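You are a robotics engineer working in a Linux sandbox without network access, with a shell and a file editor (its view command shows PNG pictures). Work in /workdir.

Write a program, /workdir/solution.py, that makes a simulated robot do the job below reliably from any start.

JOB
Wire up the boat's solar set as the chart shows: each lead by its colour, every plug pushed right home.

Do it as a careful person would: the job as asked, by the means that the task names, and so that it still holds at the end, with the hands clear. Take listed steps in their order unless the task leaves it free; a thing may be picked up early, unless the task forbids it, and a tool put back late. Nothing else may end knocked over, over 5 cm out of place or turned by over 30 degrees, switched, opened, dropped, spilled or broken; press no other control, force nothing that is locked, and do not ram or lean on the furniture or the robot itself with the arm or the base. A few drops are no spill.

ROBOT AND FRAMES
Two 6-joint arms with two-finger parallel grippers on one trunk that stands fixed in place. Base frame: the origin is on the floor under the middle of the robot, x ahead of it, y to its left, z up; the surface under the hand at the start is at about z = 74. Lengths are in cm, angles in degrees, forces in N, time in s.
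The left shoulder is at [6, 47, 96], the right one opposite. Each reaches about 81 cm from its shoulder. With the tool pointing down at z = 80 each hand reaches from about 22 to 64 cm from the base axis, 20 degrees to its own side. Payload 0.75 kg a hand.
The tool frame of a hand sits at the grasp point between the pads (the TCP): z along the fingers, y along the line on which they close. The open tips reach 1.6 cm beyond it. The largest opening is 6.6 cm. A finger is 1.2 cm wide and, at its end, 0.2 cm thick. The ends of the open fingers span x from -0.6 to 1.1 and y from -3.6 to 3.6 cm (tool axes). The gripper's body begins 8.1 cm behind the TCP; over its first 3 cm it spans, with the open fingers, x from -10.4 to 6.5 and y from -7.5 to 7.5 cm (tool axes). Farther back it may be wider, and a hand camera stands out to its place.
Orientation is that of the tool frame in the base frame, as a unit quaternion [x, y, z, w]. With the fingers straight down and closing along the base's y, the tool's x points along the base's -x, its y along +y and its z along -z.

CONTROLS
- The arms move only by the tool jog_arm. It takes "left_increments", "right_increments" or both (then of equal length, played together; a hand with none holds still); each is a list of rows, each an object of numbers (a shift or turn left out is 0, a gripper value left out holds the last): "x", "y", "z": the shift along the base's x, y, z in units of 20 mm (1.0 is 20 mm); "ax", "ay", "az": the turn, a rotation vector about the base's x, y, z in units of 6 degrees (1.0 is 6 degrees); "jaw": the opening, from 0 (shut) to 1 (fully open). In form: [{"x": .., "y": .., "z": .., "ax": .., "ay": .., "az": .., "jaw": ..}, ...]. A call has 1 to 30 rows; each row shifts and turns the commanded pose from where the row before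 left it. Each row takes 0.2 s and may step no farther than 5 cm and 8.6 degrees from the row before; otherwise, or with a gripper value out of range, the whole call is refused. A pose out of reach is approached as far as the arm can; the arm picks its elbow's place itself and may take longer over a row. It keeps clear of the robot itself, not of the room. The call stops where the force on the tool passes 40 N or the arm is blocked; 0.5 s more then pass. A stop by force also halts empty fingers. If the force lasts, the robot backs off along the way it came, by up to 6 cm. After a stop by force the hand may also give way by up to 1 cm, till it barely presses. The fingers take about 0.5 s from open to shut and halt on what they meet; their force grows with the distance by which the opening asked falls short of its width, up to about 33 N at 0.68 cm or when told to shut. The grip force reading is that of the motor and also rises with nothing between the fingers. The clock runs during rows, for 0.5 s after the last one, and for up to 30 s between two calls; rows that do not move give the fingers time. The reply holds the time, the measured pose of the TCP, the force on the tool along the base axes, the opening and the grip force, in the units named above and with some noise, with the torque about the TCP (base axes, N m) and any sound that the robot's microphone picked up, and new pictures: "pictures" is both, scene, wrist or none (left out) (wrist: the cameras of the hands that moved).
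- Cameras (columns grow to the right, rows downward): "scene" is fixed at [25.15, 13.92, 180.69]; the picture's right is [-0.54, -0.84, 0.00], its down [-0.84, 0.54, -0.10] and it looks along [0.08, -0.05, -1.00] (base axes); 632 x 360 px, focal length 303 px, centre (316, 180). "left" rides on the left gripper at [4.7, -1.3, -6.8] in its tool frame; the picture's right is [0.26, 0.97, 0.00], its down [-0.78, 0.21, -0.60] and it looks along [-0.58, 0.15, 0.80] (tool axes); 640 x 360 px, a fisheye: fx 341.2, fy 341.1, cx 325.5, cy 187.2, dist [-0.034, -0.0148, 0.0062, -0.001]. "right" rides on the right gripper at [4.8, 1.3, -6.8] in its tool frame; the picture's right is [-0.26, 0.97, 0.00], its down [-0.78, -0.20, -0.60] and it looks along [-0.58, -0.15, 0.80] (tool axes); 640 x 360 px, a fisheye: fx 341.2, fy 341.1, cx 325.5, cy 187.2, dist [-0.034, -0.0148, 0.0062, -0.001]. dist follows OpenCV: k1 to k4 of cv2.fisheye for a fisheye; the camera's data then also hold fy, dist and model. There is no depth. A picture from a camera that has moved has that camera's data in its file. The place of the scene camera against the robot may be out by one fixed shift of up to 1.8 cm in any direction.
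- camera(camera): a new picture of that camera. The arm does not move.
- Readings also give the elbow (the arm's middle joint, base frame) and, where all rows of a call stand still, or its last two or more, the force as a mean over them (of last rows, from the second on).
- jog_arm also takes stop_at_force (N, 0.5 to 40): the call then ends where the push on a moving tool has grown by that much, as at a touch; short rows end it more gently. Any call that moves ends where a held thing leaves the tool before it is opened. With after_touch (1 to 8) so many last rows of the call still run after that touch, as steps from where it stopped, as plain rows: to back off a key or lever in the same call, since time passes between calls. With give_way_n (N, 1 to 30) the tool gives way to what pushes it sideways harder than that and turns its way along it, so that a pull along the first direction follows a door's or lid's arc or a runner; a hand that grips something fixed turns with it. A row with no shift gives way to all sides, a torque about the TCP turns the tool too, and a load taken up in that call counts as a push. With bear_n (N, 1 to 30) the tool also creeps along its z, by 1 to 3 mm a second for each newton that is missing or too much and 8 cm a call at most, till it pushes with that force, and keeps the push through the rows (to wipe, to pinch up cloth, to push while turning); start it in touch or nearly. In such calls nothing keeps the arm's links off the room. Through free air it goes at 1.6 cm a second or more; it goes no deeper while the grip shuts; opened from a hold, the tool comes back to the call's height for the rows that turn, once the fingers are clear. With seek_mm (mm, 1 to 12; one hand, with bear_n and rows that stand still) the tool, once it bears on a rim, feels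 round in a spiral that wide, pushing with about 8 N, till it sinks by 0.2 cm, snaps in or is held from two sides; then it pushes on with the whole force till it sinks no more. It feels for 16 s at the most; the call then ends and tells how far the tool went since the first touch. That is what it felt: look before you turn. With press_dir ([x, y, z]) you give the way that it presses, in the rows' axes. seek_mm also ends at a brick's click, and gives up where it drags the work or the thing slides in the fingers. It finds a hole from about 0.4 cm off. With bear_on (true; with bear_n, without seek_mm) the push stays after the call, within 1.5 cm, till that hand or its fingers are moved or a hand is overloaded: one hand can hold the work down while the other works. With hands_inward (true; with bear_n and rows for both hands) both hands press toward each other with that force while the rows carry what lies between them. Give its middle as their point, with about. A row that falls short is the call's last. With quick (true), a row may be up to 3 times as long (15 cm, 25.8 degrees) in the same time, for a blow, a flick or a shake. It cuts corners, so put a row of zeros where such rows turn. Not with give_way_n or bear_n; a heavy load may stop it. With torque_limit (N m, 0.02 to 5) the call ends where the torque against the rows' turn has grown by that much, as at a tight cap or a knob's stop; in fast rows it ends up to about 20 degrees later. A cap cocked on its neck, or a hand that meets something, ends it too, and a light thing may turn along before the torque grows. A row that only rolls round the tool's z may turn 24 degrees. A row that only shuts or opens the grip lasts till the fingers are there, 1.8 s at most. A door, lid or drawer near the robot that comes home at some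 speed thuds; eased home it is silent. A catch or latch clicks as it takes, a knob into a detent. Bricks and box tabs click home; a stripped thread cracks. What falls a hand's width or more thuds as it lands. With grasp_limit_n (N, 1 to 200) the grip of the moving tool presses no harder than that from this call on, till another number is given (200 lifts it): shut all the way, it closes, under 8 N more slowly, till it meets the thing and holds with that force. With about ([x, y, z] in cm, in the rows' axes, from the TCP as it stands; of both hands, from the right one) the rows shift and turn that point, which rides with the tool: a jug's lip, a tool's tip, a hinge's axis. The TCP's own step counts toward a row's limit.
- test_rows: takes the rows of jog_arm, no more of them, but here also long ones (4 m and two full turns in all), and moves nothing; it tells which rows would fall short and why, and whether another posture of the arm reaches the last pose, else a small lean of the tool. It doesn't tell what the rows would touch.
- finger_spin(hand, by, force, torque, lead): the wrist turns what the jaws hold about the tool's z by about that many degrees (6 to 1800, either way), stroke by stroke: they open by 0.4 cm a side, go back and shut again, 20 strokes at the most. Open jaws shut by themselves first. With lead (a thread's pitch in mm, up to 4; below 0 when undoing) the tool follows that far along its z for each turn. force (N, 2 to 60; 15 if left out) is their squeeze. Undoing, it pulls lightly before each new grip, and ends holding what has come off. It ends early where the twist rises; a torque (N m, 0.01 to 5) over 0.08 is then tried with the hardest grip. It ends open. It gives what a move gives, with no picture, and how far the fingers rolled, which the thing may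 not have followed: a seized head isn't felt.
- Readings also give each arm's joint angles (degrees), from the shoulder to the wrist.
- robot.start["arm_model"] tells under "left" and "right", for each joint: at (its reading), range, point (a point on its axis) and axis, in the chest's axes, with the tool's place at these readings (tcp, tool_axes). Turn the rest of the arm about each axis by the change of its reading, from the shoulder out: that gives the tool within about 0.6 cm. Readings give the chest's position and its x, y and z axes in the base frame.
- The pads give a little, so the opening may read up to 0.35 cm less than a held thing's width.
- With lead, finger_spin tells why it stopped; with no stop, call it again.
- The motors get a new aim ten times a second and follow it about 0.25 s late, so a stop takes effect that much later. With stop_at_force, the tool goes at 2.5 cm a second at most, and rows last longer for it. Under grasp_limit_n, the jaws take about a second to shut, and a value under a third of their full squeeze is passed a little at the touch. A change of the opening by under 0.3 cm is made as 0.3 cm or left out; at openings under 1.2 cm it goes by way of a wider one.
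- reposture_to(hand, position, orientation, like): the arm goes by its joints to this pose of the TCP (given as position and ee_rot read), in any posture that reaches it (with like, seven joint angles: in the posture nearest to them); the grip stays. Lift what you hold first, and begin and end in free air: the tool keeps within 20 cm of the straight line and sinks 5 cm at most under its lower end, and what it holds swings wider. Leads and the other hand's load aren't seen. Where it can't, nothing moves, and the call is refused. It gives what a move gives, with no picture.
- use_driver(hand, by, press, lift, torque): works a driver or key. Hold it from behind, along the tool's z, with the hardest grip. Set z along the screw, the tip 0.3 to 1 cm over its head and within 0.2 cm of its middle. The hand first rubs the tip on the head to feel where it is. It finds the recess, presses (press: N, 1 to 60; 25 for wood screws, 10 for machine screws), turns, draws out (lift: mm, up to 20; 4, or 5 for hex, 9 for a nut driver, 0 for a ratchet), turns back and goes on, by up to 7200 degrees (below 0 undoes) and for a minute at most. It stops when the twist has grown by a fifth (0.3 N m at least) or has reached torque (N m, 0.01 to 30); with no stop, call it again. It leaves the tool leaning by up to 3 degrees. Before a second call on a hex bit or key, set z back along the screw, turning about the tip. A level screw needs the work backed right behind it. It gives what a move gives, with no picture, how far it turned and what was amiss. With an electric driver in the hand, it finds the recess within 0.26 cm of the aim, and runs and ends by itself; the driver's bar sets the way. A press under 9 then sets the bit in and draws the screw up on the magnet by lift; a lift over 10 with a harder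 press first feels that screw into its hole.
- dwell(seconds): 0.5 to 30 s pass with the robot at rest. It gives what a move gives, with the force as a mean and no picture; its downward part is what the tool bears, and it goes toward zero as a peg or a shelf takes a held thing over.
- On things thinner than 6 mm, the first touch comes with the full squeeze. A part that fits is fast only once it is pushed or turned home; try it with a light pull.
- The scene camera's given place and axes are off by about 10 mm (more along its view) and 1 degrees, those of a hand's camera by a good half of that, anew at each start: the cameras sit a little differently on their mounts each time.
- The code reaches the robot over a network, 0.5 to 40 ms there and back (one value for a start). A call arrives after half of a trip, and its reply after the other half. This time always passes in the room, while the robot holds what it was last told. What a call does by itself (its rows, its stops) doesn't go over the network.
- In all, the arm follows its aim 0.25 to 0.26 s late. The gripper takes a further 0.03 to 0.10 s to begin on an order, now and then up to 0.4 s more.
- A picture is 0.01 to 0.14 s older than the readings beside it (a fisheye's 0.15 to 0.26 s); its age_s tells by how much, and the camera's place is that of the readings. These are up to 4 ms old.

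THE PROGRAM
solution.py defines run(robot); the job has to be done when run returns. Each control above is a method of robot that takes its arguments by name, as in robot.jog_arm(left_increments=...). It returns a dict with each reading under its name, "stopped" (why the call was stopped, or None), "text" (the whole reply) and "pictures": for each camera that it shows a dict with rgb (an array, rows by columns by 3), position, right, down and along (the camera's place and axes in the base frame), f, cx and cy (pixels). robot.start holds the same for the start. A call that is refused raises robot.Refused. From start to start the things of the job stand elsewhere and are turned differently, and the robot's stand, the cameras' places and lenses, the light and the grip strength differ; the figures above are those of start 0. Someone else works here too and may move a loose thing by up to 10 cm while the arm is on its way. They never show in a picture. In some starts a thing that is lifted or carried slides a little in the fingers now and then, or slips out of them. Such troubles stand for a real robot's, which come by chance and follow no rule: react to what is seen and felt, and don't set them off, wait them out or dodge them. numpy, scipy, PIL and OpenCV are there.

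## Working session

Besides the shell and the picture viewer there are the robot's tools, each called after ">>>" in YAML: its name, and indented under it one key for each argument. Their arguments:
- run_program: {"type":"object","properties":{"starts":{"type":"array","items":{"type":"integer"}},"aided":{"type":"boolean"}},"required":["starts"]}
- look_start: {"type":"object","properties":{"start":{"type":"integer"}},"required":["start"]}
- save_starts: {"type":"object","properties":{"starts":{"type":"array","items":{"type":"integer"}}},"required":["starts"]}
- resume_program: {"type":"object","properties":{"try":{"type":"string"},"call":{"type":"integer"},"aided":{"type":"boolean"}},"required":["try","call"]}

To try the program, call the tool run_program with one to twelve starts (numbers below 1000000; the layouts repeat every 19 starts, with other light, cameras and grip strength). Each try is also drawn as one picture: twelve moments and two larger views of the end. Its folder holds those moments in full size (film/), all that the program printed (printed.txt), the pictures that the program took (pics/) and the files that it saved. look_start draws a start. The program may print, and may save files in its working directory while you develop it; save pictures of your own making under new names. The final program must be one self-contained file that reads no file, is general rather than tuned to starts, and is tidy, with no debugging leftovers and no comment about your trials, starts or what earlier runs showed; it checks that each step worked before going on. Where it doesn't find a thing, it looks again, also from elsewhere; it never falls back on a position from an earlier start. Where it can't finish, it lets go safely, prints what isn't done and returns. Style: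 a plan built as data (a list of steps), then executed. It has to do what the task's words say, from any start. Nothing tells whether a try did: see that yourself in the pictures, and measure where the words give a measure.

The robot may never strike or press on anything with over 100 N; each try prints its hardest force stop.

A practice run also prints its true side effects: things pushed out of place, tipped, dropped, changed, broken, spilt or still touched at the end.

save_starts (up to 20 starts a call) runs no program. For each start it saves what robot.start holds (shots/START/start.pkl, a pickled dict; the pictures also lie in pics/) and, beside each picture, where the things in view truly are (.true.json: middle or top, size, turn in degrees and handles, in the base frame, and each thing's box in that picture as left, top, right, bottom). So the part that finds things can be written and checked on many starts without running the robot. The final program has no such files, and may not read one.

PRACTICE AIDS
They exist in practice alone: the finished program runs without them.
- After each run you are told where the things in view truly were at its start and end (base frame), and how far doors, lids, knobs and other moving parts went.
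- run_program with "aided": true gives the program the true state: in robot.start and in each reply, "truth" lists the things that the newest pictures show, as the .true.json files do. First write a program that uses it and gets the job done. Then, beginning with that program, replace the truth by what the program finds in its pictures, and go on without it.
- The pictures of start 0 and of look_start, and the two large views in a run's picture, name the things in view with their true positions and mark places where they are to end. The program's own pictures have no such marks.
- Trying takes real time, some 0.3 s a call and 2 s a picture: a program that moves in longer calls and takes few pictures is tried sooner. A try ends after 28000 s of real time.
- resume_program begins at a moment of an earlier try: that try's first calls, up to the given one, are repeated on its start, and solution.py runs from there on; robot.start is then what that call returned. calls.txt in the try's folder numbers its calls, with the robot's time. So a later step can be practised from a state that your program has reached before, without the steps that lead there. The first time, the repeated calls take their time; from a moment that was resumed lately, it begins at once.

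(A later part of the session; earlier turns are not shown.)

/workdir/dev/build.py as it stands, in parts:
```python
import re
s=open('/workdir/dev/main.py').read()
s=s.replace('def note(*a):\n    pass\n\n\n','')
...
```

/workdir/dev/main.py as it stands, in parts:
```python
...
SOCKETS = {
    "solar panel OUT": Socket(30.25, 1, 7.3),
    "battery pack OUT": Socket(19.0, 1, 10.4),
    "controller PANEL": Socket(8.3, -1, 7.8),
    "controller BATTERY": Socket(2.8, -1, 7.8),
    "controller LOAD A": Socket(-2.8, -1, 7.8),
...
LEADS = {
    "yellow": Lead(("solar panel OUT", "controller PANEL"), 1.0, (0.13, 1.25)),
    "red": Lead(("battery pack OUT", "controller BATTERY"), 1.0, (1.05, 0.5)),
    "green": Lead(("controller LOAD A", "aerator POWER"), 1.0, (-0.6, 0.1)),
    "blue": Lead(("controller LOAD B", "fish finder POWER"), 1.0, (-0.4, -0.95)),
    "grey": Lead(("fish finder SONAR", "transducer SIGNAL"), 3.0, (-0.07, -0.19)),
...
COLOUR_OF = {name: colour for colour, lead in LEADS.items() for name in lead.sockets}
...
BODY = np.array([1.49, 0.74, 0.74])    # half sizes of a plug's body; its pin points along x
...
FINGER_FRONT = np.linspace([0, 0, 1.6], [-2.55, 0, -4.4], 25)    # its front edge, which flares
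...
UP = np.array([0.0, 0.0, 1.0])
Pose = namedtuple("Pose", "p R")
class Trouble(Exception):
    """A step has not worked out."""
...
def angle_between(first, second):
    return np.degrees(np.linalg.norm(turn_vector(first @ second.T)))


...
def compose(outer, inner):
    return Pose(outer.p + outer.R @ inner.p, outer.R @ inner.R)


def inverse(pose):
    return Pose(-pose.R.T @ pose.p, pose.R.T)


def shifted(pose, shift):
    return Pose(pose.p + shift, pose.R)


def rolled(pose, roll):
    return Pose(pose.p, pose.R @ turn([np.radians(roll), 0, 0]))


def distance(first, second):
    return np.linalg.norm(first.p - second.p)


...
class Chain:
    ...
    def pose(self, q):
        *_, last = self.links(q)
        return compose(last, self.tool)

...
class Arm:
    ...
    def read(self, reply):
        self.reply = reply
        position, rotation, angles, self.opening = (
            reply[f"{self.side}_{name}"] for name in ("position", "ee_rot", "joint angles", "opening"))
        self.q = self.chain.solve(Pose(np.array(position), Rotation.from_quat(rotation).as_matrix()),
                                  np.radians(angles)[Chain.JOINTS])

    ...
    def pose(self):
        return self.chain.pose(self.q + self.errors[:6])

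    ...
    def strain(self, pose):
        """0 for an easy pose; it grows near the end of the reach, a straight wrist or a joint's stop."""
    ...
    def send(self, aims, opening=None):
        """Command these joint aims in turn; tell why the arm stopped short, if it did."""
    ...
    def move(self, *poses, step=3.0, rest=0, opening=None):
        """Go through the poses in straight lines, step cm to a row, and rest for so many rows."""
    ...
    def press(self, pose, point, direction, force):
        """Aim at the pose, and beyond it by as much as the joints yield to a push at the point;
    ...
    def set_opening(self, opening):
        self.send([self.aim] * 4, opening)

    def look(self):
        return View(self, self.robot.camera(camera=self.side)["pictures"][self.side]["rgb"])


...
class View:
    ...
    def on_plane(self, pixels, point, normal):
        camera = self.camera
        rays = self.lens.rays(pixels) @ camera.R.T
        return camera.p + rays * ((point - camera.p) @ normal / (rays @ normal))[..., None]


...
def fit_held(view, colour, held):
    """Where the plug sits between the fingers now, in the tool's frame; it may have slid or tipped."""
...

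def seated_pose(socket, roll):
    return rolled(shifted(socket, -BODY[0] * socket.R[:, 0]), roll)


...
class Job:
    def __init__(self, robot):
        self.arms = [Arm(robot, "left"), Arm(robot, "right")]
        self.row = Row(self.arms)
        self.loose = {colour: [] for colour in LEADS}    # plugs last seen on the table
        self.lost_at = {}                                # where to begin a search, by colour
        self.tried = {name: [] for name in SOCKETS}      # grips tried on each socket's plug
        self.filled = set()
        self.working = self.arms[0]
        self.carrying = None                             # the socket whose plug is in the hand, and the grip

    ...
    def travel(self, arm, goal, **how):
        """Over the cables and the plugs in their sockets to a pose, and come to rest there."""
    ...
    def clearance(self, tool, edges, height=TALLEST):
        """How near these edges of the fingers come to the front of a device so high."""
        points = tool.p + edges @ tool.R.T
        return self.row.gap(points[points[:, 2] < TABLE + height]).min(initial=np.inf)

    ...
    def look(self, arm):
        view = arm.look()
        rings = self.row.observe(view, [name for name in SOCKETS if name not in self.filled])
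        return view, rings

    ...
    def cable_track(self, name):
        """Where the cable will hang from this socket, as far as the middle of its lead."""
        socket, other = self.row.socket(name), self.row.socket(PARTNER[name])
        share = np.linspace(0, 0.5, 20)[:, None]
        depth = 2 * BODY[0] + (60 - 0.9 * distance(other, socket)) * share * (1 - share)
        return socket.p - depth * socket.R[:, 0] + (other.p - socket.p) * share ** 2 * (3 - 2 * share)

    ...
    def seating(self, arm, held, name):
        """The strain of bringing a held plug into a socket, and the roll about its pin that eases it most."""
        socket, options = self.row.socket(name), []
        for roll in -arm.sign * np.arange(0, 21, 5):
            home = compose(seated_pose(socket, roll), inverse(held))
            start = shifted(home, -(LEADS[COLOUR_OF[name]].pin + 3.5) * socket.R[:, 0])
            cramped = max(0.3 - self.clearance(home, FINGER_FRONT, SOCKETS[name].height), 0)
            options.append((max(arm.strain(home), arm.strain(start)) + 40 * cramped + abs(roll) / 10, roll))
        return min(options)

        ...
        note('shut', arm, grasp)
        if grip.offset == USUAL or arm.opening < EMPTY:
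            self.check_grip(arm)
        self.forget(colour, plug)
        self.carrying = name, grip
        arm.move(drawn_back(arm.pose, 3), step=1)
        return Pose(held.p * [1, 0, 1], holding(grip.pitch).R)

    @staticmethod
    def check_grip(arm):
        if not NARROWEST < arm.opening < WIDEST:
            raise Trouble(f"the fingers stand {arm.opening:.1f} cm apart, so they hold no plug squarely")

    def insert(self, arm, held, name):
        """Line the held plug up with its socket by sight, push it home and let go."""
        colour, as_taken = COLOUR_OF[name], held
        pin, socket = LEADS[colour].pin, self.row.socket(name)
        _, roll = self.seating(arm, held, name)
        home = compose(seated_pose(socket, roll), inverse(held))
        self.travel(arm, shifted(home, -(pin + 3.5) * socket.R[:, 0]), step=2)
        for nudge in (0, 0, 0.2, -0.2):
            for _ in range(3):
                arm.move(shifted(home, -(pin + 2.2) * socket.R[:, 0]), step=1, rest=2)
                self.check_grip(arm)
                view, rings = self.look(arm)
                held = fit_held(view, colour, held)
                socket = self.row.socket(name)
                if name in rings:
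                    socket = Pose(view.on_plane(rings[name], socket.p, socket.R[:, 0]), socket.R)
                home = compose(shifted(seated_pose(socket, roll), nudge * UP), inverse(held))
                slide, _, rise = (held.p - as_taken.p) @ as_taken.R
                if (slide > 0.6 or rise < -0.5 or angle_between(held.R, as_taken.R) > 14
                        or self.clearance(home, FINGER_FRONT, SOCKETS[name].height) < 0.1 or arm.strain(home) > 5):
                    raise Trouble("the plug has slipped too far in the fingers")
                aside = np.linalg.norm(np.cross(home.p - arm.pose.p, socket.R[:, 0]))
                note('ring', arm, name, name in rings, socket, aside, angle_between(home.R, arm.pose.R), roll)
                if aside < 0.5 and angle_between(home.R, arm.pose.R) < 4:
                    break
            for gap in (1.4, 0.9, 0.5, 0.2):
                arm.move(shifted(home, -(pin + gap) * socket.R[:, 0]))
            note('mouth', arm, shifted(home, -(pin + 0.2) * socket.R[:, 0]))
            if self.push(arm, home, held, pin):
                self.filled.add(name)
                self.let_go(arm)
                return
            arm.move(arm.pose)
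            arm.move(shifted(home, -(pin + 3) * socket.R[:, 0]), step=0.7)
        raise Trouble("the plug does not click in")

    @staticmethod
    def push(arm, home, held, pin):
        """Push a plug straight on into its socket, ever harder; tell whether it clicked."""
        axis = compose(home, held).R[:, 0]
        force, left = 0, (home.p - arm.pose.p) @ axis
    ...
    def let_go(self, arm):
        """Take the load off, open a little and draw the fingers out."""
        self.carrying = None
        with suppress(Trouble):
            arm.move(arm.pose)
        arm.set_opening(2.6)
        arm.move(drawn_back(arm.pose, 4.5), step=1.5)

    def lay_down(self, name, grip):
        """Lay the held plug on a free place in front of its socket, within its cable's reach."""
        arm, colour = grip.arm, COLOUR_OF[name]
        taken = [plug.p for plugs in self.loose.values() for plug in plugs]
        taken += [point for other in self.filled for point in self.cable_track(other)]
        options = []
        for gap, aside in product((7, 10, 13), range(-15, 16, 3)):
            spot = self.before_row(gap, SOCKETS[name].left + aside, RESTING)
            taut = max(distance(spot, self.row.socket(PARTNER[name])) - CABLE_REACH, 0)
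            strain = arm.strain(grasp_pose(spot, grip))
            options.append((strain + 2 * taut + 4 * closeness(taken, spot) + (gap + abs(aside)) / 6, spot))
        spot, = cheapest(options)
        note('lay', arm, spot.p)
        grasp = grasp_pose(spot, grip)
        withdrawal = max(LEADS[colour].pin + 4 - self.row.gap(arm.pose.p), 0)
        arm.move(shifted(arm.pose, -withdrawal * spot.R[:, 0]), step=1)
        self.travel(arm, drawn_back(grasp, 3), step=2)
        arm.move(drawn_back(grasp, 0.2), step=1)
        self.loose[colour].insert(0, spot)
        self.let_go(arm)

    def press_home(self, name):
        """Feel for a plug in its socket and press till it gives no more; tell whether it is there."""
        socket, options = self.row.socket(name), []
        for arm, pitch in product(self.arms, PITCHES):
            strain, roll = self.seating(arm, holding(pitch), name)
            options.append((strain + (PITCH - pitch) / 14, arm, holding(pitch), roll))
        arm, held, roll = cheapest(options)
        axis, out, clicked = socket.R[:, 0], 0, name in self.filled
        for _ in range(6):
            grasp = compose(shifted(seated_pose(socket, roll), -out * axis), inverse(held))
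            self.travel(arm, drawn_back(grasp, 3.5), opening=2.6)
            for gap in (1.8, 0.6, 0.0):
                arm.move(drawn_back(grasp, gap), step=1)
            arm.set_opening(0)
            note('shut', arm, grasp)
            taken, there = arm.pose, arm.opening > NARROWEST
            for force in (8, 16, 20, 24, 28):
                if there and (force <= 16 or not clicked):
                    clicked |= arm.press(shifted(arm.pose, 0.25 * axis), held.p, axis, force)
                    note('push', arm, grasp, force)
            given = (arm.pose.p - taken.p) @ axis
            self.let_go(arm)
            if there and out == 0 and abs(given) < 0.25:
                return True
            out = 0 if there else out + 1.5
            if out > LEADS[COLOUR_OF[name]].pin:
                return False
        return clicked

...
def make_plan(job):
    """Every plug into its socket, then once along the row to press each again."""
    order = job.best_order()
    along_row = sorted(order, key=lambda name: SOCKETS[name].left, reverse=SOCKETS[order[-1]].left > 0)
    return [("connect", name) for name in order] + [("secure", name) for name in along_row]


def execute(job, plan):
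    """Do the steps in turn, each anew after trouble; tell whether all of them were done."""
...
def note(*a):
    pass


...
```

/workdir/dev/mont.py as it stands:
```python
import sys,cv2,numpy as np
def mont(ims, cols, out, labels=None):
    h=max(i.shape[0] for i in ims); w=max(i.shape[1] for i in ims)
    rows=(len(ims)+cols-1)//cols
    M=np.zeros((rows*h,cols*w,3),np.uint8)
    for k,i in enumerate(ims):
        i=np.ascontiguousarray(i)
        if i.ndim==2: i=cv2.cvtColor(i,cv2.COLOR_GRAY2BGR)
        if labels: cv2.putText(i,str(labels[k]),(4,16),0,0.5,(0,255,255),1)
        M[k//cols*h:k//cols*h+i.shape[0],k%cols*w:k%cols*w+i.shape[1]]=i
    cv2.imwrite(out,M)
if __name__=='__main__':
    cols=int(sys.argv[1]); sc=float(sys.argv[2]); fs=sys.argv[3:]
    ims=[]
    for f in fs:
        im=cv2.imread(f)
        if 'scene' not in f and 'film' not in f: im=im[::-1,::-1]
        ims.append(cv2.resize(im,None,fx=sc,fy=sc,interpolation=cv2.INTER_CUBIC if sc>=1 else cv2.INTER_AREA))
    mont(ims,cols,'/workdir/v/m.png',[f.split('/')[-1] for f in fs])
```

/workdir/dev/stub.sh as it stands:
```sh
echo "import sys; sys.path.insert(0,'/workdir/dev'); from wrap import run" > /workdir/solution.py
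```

View /workdir/v/m.png

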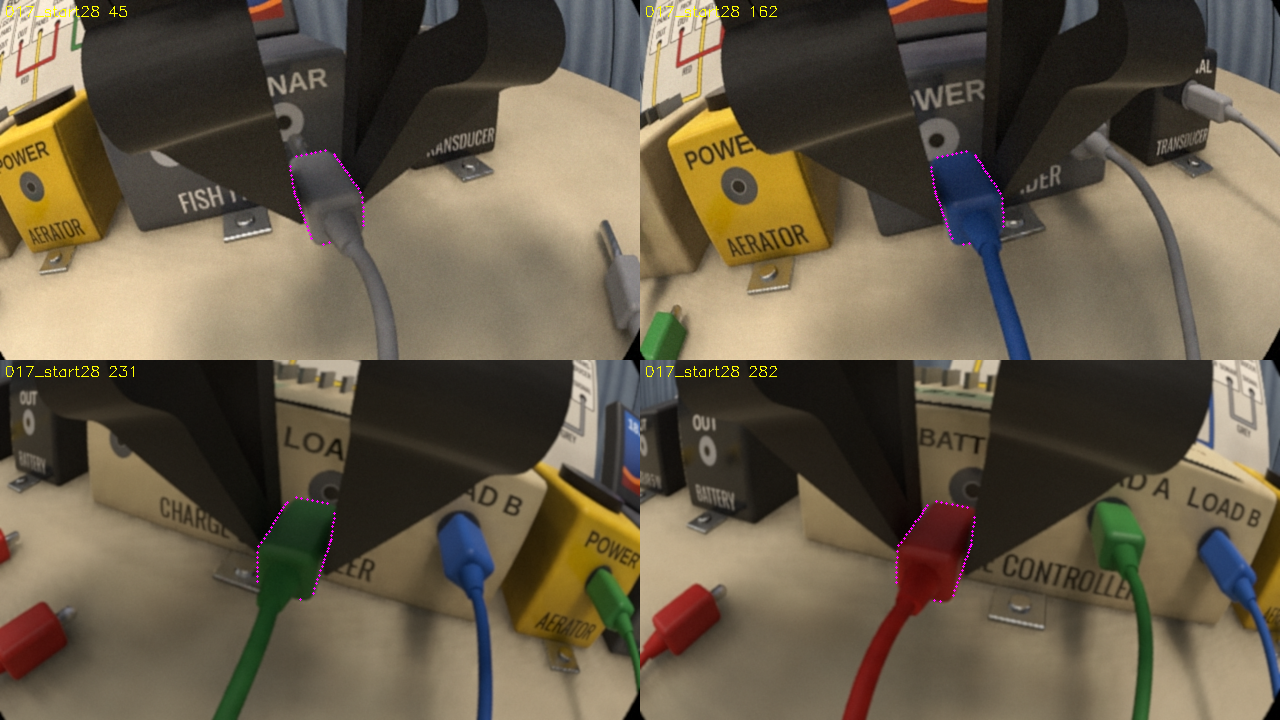

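```bash
cd /workdir; grep -E "^  (22[5-9]|23[0-9]|24[0-9]|25[0-4]) " runs/017_start28/notes.txt | cut -c1-140; python3 - <<'E'
s=open('dev/main.py').read()
i=s.index('    def insert(');j=s.index('    @staticmethod\n    def push(')
s=s[:i]+'''    def insert(self, arm, held, name):
        """Bring the held plug to its socket, push it home and let go."""
        pin, socket = LEADS[COLOUR_OF[name]].pin, self.row.socket(name)
        axis, as_taken = socket.R[:, 0], held
        _, roll = self.seating(arm, held, name)
        self.travel(arm, shifted(home_pose(socket, roll, held), -(pin + 3.5) * axis), step=2)
        for nudge in (0, 0, 0.2, -0.2):
            socket, held = self.line_up(arm, name, roll, held, as_taken)
            home = home_pose(shifted(socket, nudge * UP), roll, held)
            for gap in (1.9, 1.4, 0.9, 0.5, 0.2):
                arm.move(shifted(home, -(pin + gap) * axis))
            note('mouth', arm, shifted(home, -(pin + 0.2) * axis))
            if self.push(arm, home, held, pin):
                self.filled.add(name)
                self.let_go(arm)
                return
            arm.move(arm.pose)
            arm.move(shifted(home, -(pin + 3) * axis), step=0.7)
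        raise Trouble("the plug does not click in")

    def line_up(self, arm, name, roll, held, as_taken):
        """Look at plug and socket from close in front, peering round the fingers if they hide the ring;
        gives the socket as seen and the plug's pose in the tool's frame."""
        colour, socket = COLOUR_OF[name], self.row.socket(name)
        home = home_pose(socket, roll, held)
        for peer in (0, 0.6, 1.0):
            aside = peer * (-arm.sign * home.R[:, 1] - 0.6 * UP)
            arm.move(shifted(home, aside - (LEADS[colour].pin + 2.2) * socket.R[:, 0]), step=1, rest=2)
            self.check_grip(arm)
            view, rings = self.look(arm)
            held, socket = fit_held(view, colour, held), self.row.socket(name)
            if name in rings:
                socket = Pose(view.on_plane(rings[name], socket.p, socket.R[:, 0]), socket.R)
            planned, home = home, home_pose(socket, roll, held)
            slide, _, rise = (held.p - as_taken.p) @ as_taken.R
            if (slide > 0.6 or rise < -0.5 or angle_between(held.R, as_taken.R) > 14
                    or self.clearance(home, FINGER_FRONT, SOCKETS[name].height) < 0.1 or arm.strain(home) > 5):
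                raise Trouble("the plug has slipped too far in the fingers")
            note('ring', arm, name, name in rings, socket, distance(home, planned), angle_between(home.R, planned.R), roll)
            if name in rings and distance(home, planned) < 0.5 and angle_between(home.R, planned.R) < 4:
                break
        return socket, held

'''+s[j:]
def rep(a,b,n=1):
    global s
    assert s.count(a)==n,(s.count(a),a)
    s=s.replace(a,b)
rep('''def seated_pose(socket, roll):
    return rolled(shifted(socket, -BODY[0] * socket.R[:, 0]), roll)
''','''def home_pose(socket, roll, held):
    """The tool when the plug that it holds is right home, rolled about its pin by so much."""
    return compose(rolled(shifted(socket, -BODY[0] * socket.R[:, 0]), roll), inverse(held))
''')
rep("compose(seated_pose(socket, roll), inverse(held))","home_pose(socket, roll, held)")
rep("compose(shifted(seated_pose(socket, roll), -out * axis), inverse(held))","shifted(home_pose(socket, roll, held), -out * axis)")
open('dev/main.py','w').write(s)
E
cat > dev/inject.py <<'E'
"""Dev only: lets the held plug fall at chosen moments, to practise the recovery."""
import main,numpy as np
def drop(arm,raise_=True):
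    arm.set_opening(2.6);arm.send([arm.aim]*3);arm.set_opening(0)
    main.print('INJECTED DROP at',arm.pose.p.round(1))
    if raise_: raise main.Trouble('the held thing left the tool (injected)')
def arm_drops(job,plan):
    """plan: name -> list of moments: 'lift','mid','front','mouth','push'"""
    J=type(job);travel,line_up,push=job.travel,job.line_up,job.push
    def due(m):
        if job.carrying and plan.get(job.carrying[0],[None])[:1]==[m]: plan[job.carrying[0]].pop(0);return True
    def t(arm,goal,**how):
        if due('lift'): drop(arm)
        if due('mid'):
            p=(arm.pose.p+goal.p)/2;p[2]=83.5;arm.move(main.shifted(arm.pose,(83.5-arm.pose.p[2])*main.UP),main.Pose(p,goal.R));drop(arm)
        travel(arm,goal,**how)
    def l(arm,*a):
        r=line_up(arm,*a)
        if due('front'): drop(arm)
        return r
    def p(arm,home,held,pin):
        if due('mouth'): drop(arm)
        if due('push'):
            axis=main.compose(home,held).R[:,0]
            for f in (0,4,6):
                left=(home.p-arm.pose.p)@axis;arm.press(main.shifted(home,(0.25-left)*axis),held.p,axis,f)
            arm.move(arm.pose);drop(arm,False)
        return push(arm,home,held,pin)
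    job.travel,job.line_up,job.push=t,l,p
def scripted(seed,choices=('lift','mid','front','mouth','push'),count=1):
    def script(job):
        rng=np.random.default_rng(seed);plan={n:[str(rng.choice(choices)) for _ in range(count)] for n in main.SOCKETS}
        main.print(plan);arm_drops(job,plan)
        if main.execute(job,[('survey',)]): main.execute(job,[s for s in main.make_plan(job) if s[0]=='connect'])
        main.execute(job,[('secure',n) for n in main.SOCKETS if n not in job.filled]+[('clear',)])
    return script
E
cat > solution.py <<'E'
import sys; sys.path.insert(0,'/workdir/dev'); import wrap
from inject import *
def run(robot): wrap.run(robot,None,scripted(int(abs(robot.start['left_position'][0])*100)))
E
```

```text
  226 down [-0.12  0.05 -0.04] [-0.3  0.3  0.4] f [-5.6, 5.0, 1.3] op 2.3 
  227 shut [-0.04 -0.   -0.01] [-0.3  0.3  0.3] f [-4.7, 6.0, 1.4] op 1.39 
  231 held l sup 0.84 err [ 0.53  0.08 -0.19] yaw 1 tilt 2 (true [50.0, 7.3, 78.9] 0 2) [0.38 0.14 1.37] [ 0.4 21.   0.8]
  231 ring controller LOAD A False [0. 0. 0.] aside 0.24 ang 4.3 roll -5 strain 0.0
  233 held l sup 0.86 err [ 0.42  0.03 -0.23] yaw 1 tilt 2 (true [50.1, 7.2, 78.7] -1 -2) [0.37 0.15 1.4 ] [ 0.7 21.   1.2]
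  233 ring controller LOAD A True [ 0.    0.   -0.01] aside 0.05 ang 0.5 roll -5 strain 0.0
  237 mouth [-0.05 -0.03 -0.03] [-0.  -0.1 -0.1] f [-5.8, 5.3, 0.7] op 1.39 
  238 push [-1.05 -0.09 -0.01] [-0.  -0.1 -0.2] f [-5.1, 4.9, 1.8] op 1.39 0 
  239 push [-0.84 -0.04 -0.02] [ 0.  -0.1 -0.1] f [-6.8, 5.1, 1.2] op 1.39 0 
  240 push [-0.74 -0.12 -0.06] [ 0.  -0.1 -0.1] f [-5.3, 4.9, 1.3] op 1.39 0 
  241 push [-0.72 -0.16 -0.05] [ 0.5  0.3 -0.1] f [-12.2, 6.3, 1.8] op 1.39 4 
  242 push [-0.71 -0.17 -0.04] [ 0.4  0.3 -0.2] f [-12.9, 4.3, 1.4] op 1.39 8 
  243 push [-0.71 -0.18 -0.04] [ 0.4  0.3 -0.3] f [-20.2, 6.9, 0.9] op 1.39 12 
  244 push [-0.7  -0.2  -0.05] [ 0.4  0.3 -0.3] f [-21.4, 4.5, 0.5] op 1.39 16 
  248 held l sup 0.88 err [ 0.54  0.09 -0.26] yaw 2 tilt 2 (true [50.2, 7.3, 78.9] -1 -2) [0.35 0.16 1.43] [ 0.9 21.1  1.6]
  248 ring controller LOAD A False [0. 0. 0.] aside 0.19 ang 0.8 roll -5 strain 0.0
  252 mouth [-0.01 -0.01  0.05] [ 0.4  0.  -0.2] f [-5.1, 4.4, 0.3] op 1.39 
  253 push [-0.96  0.07 -0.09] [-0.1  0.2  0.3] f [-6.5, 4.9, 0.8] op 1.39 0 
  254 push [-0.71 -0.03 -0.06] [-0.1  0.2  0.4] f [-5.9, 5.5, 0.7] op 1.39 0 
```

>>> run_program:
  starts: [28,40]
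  aided: true

```text
start 28: the program ran to its end; ended at 957 s after 835 calls; force stops 0; side effects: none; picture: runs/019_start28/film.png
truly, at the start (base frame, cm): yellow lead middle [35.9, 44.3, 74.3]; yellow plug middle [47.9, 44.0, 74.7], turned -109.0 degrees; yellow plug middle [45.6, 37.2, 74.7], turned -109.0 degrees; red lead middle [34.9, 21.5, 74.3]; red plug middle [46.9, 22.4, 74.7], turned -103.0 degrees; red plug middle [45.2, 15.4, 74.7], turned -103.0 degrees; green lead middle [38.4, 3.5, 74.3]; green plug middle [50.2, 5.7, 74.7], turned -97.0 degrees; green plug middle [49.3, -1.4, 74.7], turned -97.0 degrees; blue lead middle [30.4, -7.0, 74.3]; blue plug middle [42.4, -6.2, 74.7], turned -103.0 degrees; blue plug middle [40.7, -13.2, 74.7], turned -103.0 degrees; grey lead middle [34.4, -22.4, 74.3]; grey plug middle [46.7, -26.5, 74.7], turned -125.0 degrees; grey plug middle [42.6, -32.4, 74.7], turned -125.0 degrees
truly, at the end (base frame, cm): yellow lead middle [42.9, 29.5, 76.2]; yellow plug middle [53.5, 40.5, 78.5], turned -90.0 degrees; yellow plug middle [53.5, 18.5, 78.5], turned -91.0 degrees; red lead middle [42.4, 21.1, 76.0]; red plug middle [53.5, 29.2, 78.5], turned -90.0 degrees; red plug middle [53.5, 13.0, 78.5], turned -91.0 degrees; green lead middle [42.3, -0.2, 76.0]; green plug middle [53.4, 7.5, 78.5], turned -91.0 degrees; green plug middle [53.4, -6.8, 78.5], turned -89.0 degrees; blue lead middle [42.5, -6.8, 76.2]; blue plug middle [53.5, 1.9, 78.5], turned -91.0 degrees; blue plug middle [53.5, -15.8, 78.5], turned -90.0 degrees; grey lead middle [42.3, -26.2, 76.2]; grey plug middle [54.5, -21.4, 78.5], turned -90.0 degrees; grey plug middle [54.5, -31.5, 78.5], turned -90.0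 degrees
0 {'solar panel OUT': ['front'], 'battery pack OUT': ['mouth'], 'controller PANEL': ['lift'], 'controller BATTERY': ['mouth'], 'controller LOAD A': ['mouth'], 'controller LOAD B': ['mid'], 'aerator POWER': ['lift'], 'fish finder POWER': ['mid'], 'fish finder SONAR': ['push'], 'transducer SIGNAL': ['mid']}
57 INJECTED DROP at [ 51.7 -21.5  79.8]
61 connect fish finder SONAR: the fingers stand 0.0 cm apart, so they hold no plug squarely
152 INJECTED DROP at [ 44.3 -31.2  83.6]
152 connect transducer SIGNAL: the held thing left the tool (injected)
233 INJECTED DROP at [45.6 -1.  83.5]
233 connect controller LOAD B: the held thing left the tool (injected)
254 connect controller LOAD B: something lies under the fingers
297 connect controller LOAD B: the plug has slipped too far in the fingers
358 INJECTED DROP at [ 45.1 -14.1  83.8]
358 connect fish finder POWER: the held thing left the tool (injected)
414 INJECTED DROP at [48.6 -2.1 78.7]
414 connect aerator POWER: the held thing left the tool (injected)
485 INJECTED DROP at [52.7  7.3 79.9]
485 connect controller LOAD A: the held thing left the tool (injected)
581 INJECTED DROP at [52.5 12.8 79.9]
581 connect controller BATTERY: the held thing left the tool (injected)
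659 INJECTED DROP at [52.6 29.  79.9]
659 connect battery pack OUT: the held thing left the tool (injected)
723 INJECTED DROP at [45.2 37.4 79. ]
723 connect controller PANEL: the held thing left the tool (injected)
786 INJECTED DROP at [50.7 40.5 79.8]
786 connect solar panel OUT: the held thing left the tool (injected)
calls 835 filled 10 row [55.29 10.11 -0.14]

start 40: the program ran to its end; ended at 835 s after 752 calls; force stops 0; side effects: none; picture: runs/019_start40/film.png
truly, at the start (base frame, cm): yellow lead middle [29.5, 31.4, 74.3]; yellow plug middle [37.8, 39.9, 74.7], turned -60.0 degrees; yellow plug middle [41.5, 33.6, 74.7], turned -64.0 degrees; red lead middle [35.2, 20.8, 74.4]; red plug middle [43.8, 28.8, 74.7], turned -66.0 degrees; red plug middle [47.8, 21.9, 74.7], turned -69.0 degrees; green lead middle [33.8, 1.9, 74.3]; green plug middle [43.2, 9.4, 74.7], turned -68.0 degrees; green plug middle [45.9, 2.7, 74.7], turned -70.0 degrees; blue lead middle [33.3, -3.9, 74.5]; blue plug middle [45.1, -8.3, 74.7], turned -122.0 degrees; blue plug middle [40.0, -12.8, 74.7], turned -126.0 degrees; grey lead middle [25.7, -22.3, 74.2]; grey plug middle [38.5, -24.5, 74.7], turned -116.0 degrees; grey plug middle [35.4, -31.0, 74.7], turned -116.0 degrees
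truly, at the end (base frame, cm): yellow lead middle [42.9, 24.4, 76.2]; yellow plug middle [53.5, 35.5, 78.5], turned -90.0 degrees; yellow plug middle [53.5, 13.5, 78.5], turned -90.0 degrees; red lead middle [42.4, 16.4, 75.8]; red plug middle [53.4, 24.2, 78.4], turned -90.0 degrees; red plug middle [53.4, 8.0, 78.4], turned -90.0 degrees; green lead middle [42.3, -5.1, 76.0]; green plug middle [53.4, 2.4, 78.5], turned -90.0 degrees; green plug middle [53.4, -11.8, 78.4], turned -89.0 degrees; blue lead middle [42.5, -12.0, 76.1]; blue plug middle [53.5, -3.1, 78.5], turned -89.0 degrees; blue plug middle [53.5, -20.8, 78.5], turned -90.0 degrees; grey lead middle [42.3, -31.7, 76.1]; grey plug middle [54.5, -26.4, 78.5], turned -90.0 degrees; grey plug middle [54.5, -36.5, 78.5], turned -90.0 degrees
0 {'solar panel OUT': ['front'], 'battery pack OUT': ['lift'], 'controller PANEL': ['mid'], 'controller BATTERY': ['push'], 'controller LOAD A': ['front'], 'controller LOAD B': ['front'], 'aerator POWER': ['mouth'], 'fish finder POWER': ['mouth'], 'fish finder SONAR': ['front'], 'transducer SIGNAL': ['mouth']}
54 INJECTED DROP at [ 50.  -35.8  79.7]
54 connect transducer SIGNAL: the held thing left the tool (injected)
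156 INJECTED DROP at [ 48.  -25.9  79.6]
156 connect fish finder SONAR: the held thing left the tool (injected)
261 INJECTED DROP at [ 52.2 -20.   79.8]
261 connect fish finder POWER: the held thing left the tool (injected)
331 INJECTED DROP at [49.7 -2.1 79.7]
331 connect controller LOAD B: the held thing left the tool (injected)
408 INJECTED DROP at [ 52.1 -11.1  80.1]
408 connect aerator POWER: the held thing left the tool (injected)
479 INJECTED DROP at [50.   3.3 79.9]
479 connect controller LOAD A: the held thing left the tool (injected)
556 INJECTED DROP at [52.6  8.6 79.8]
583 INJECTED DROP at [42.6 27.9 78.7]
583 connect battery pack OUT: the held thing left the tool (injected)
641 INJECTED DROP at [44.3 23.7 83.2]
641 connect controller PANEL: the held thing left the tool (injected)
705 INJECTED DROP at [49.5 36.  79.7]
705 connect solar panel OUT: the held thing left the tool (injected)
calls 752 filled 10 row [54.53  5.8   0.66]
```

```bash
cd /workdir; awk '$1>=233 && $1<=320 || /PRINT (254|297)/' runs/019_start28/notes.txt | grep -v push | cut -c1-170; grep -c search runs/019_start*/notes.txt; grep -c False runs/019_start*/notes.txt;  N=$(awk '$1>=233 && $1<=300 && ($2=="near"||$2=="held"||$2=="hover"){print $1}' runs/019_start28/notes.txt | head -6 | tr '\n' ' '); python3 dev/show.py 2 019_start28 $N
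```

```text
  239 search l [40.2   2.17 90.  ] 2
  242 search l [29.2   2.16 90.  ] 4
  242 grip [45.5 -2.9] -10 l (25.0, -8, (0.0, 0.0, 0.0)) direct 7.1
  245 hover l sup 1.00 err [ 0.35  0.05 -0.08] yaw -0 tilt -0 (true [45.2, -2.9, 74.8] -9 0)
  250 near l sup 1.00 err [ 0.34  0.02 -0.09] yaw -0 tilt -0 (true [45.2, -2.9, 74.8] -9 0)
  254 down [ 0.1  -0.25  0.41] [-0.6 -0.4 -0.2] f [-0.9, 0.9, 1.5] op 2.3 
PRINT 254 connect controller LOAD B: something lies under the fingers
  257 grip [45.6 -2.9] -9 r (25.0, 0, (-2.5, 0.0, 0.0)) RELAY 8.3
  261 hover r sup 1.00 err [ 0.29 -0.01 -0.08] yaw -0 tilt -0 (true [45.1, -2.9, 74.8] -9 0)
  266 near r sup 0.86 err [ 0.32 -0.05 -0.12] yaw -1 tilt -1 (true [45.1, -2.9, 74.8] -9 0)
  270 down [-0.02  0.16  0.17] [ 0.1 -0.1  0.2] f [-2.1, -2.9, 3.5] op 2.32 
  271 shut [-0.06  0.12  0.07] [0.1 0.  0.2] f [-0.2, 0.7, 4.5] op 0.68 
  272 lay r [42.23 -1.14 74.74]
  278 grip [42.2 -1.1] 0 l (25.0, 0, (0.0, 0.0, 0.0)) direct 3.6
  282 hover l sup 0.98 err [ 0.98  0.06 -0.47] yaw -1 tilt -1 (true [41.9, -1.2, 75.2] 0 1)
  287 near l sup 0.84 err [ 1.04  0.11 -0.41] yaw -1 tilt 0 (true [41.9, -1.2, 75.2] 0 1)
  291 down [ 0.14 -0.05  0.06] [-0.3 -0.3 -0.1] f [-3.3, 3.8, 1.6] op 2.3 
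  292 shut [ 0.2   0.01 -0.09] [-0.1 -0.4 -0.2] f [-0.3, 0.4, 1.3] op 1.4 
  297 held l sup 0.79 err [ 0.44  0.01 -0.09] yaw -0 tilt -0 (true [49.5, 2.2, 78.9] 2 1) [1.01 0.05 0.4 ] [ 0.3 23.9  0.8]
PRINT 297 connect controller LOAD B: the plug has slipped too far in the fingers
  297 lay l [45.24  1.85 74.74]
  304 grip [45.2  1.9] 0 l (25.0, 0, (0.0, 0.0, 0.0)) direct 5.2
  306 hover l sup 0.94 err [0.29 0.02 0.01] yaw 0 tilt -0 (true [44.0, 1.8, 74.7] 0 0)
  311 near l sup 0.98 err [ 0.32  0.02 -0.01] yaw -1 tilt -0 (true [44.0, 1.8, 74.7] 0 0)
  315 down [-0.01  0.01 -0.1 ] [0.2 0.1 0.1] f [-4.5, 6.1, 1.8] op 2.3 
  316 shut [ 0.02 -0.01 -0.09] [0.1 0.1 0.1] f [-3.1, 5.2, 1.4] op 1.38 
runs/019_start28/notes.txt:11
runs/019_start40/notes.txt:16
runs/019_start28/notes.txt:8
runs/019_start40/notes.txt:4
```

View /workdir/v/m.png

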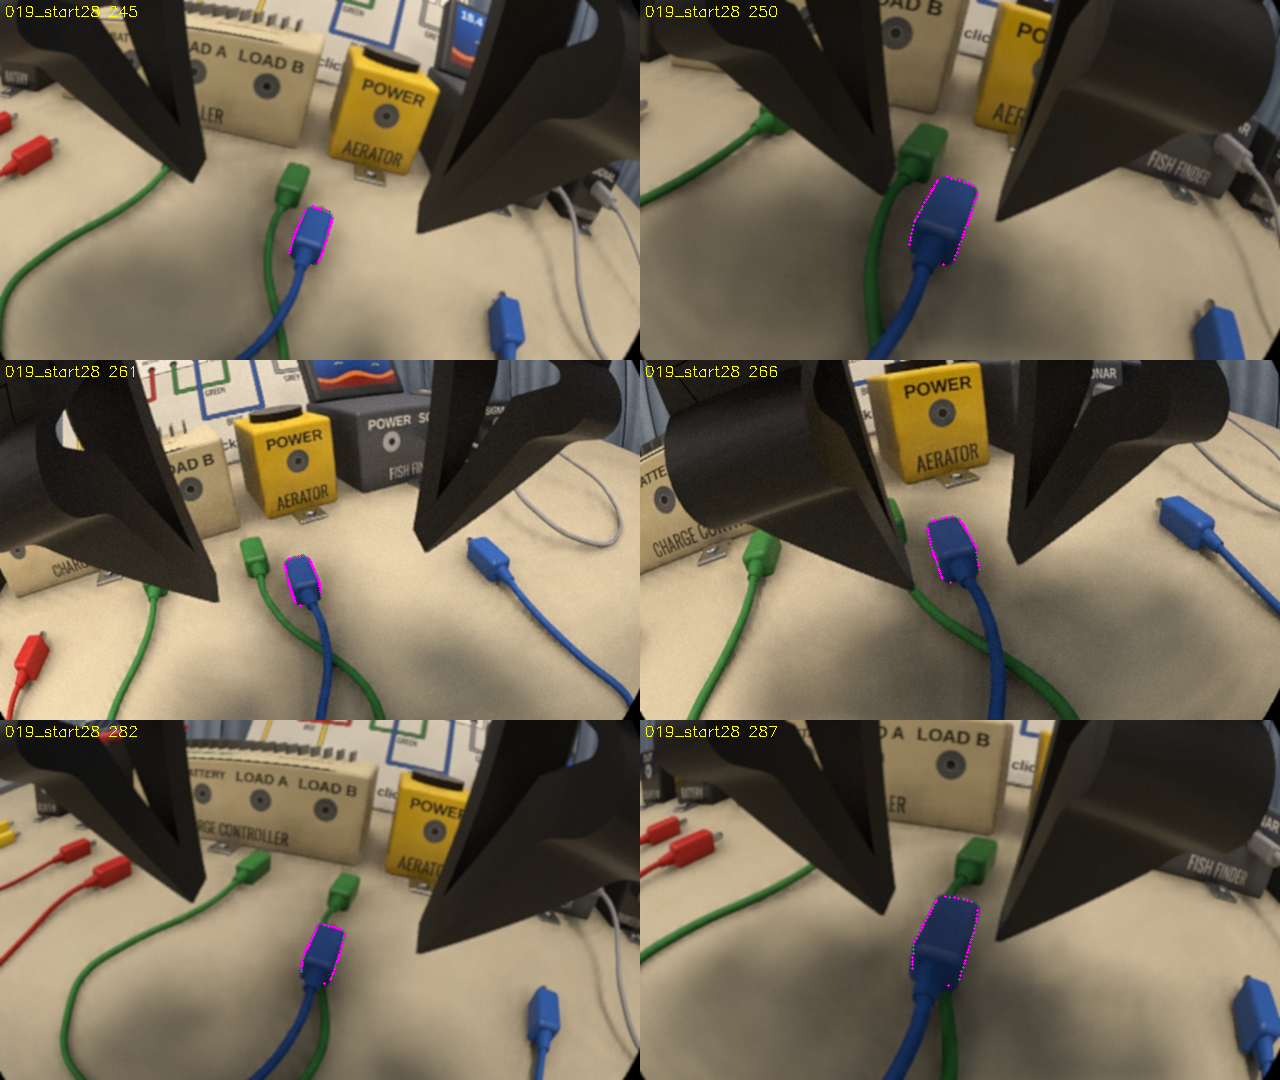

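```bash
cd /workdir; python3 - <<'E'
s=open('dev/main.py').read()
def rep(a,b,n=1):
    global s
    assert s.count(a)==n,(s.count(a),a)
    s=s.replace(a,b)
rep('''        taken = [plug.p for plugs in self.loose.values() for plug in plugs]
        taken += [point for other in self.filled for point in self.cable_track(other)]
''','''        taken = [plug.p - back * plug.R[:, 0] for plugs in self.loose.values() for plug in plugs for back in (0, 4, 8)]
        taken += [point for other in self.filled for point in self.cable_track(other)] + [self.last_place[colour]]
''')
s=s.replace('self.lost_at = {}                                # where to begin a search, by colour','self.last_place = {}                             # where a plug of each colour last was')
s=s.replace('self.lost_at','self.last_place')
open('dev/main.py','w').write(s)
E
sh dev/stub.sh
```

```text
(no output)
```

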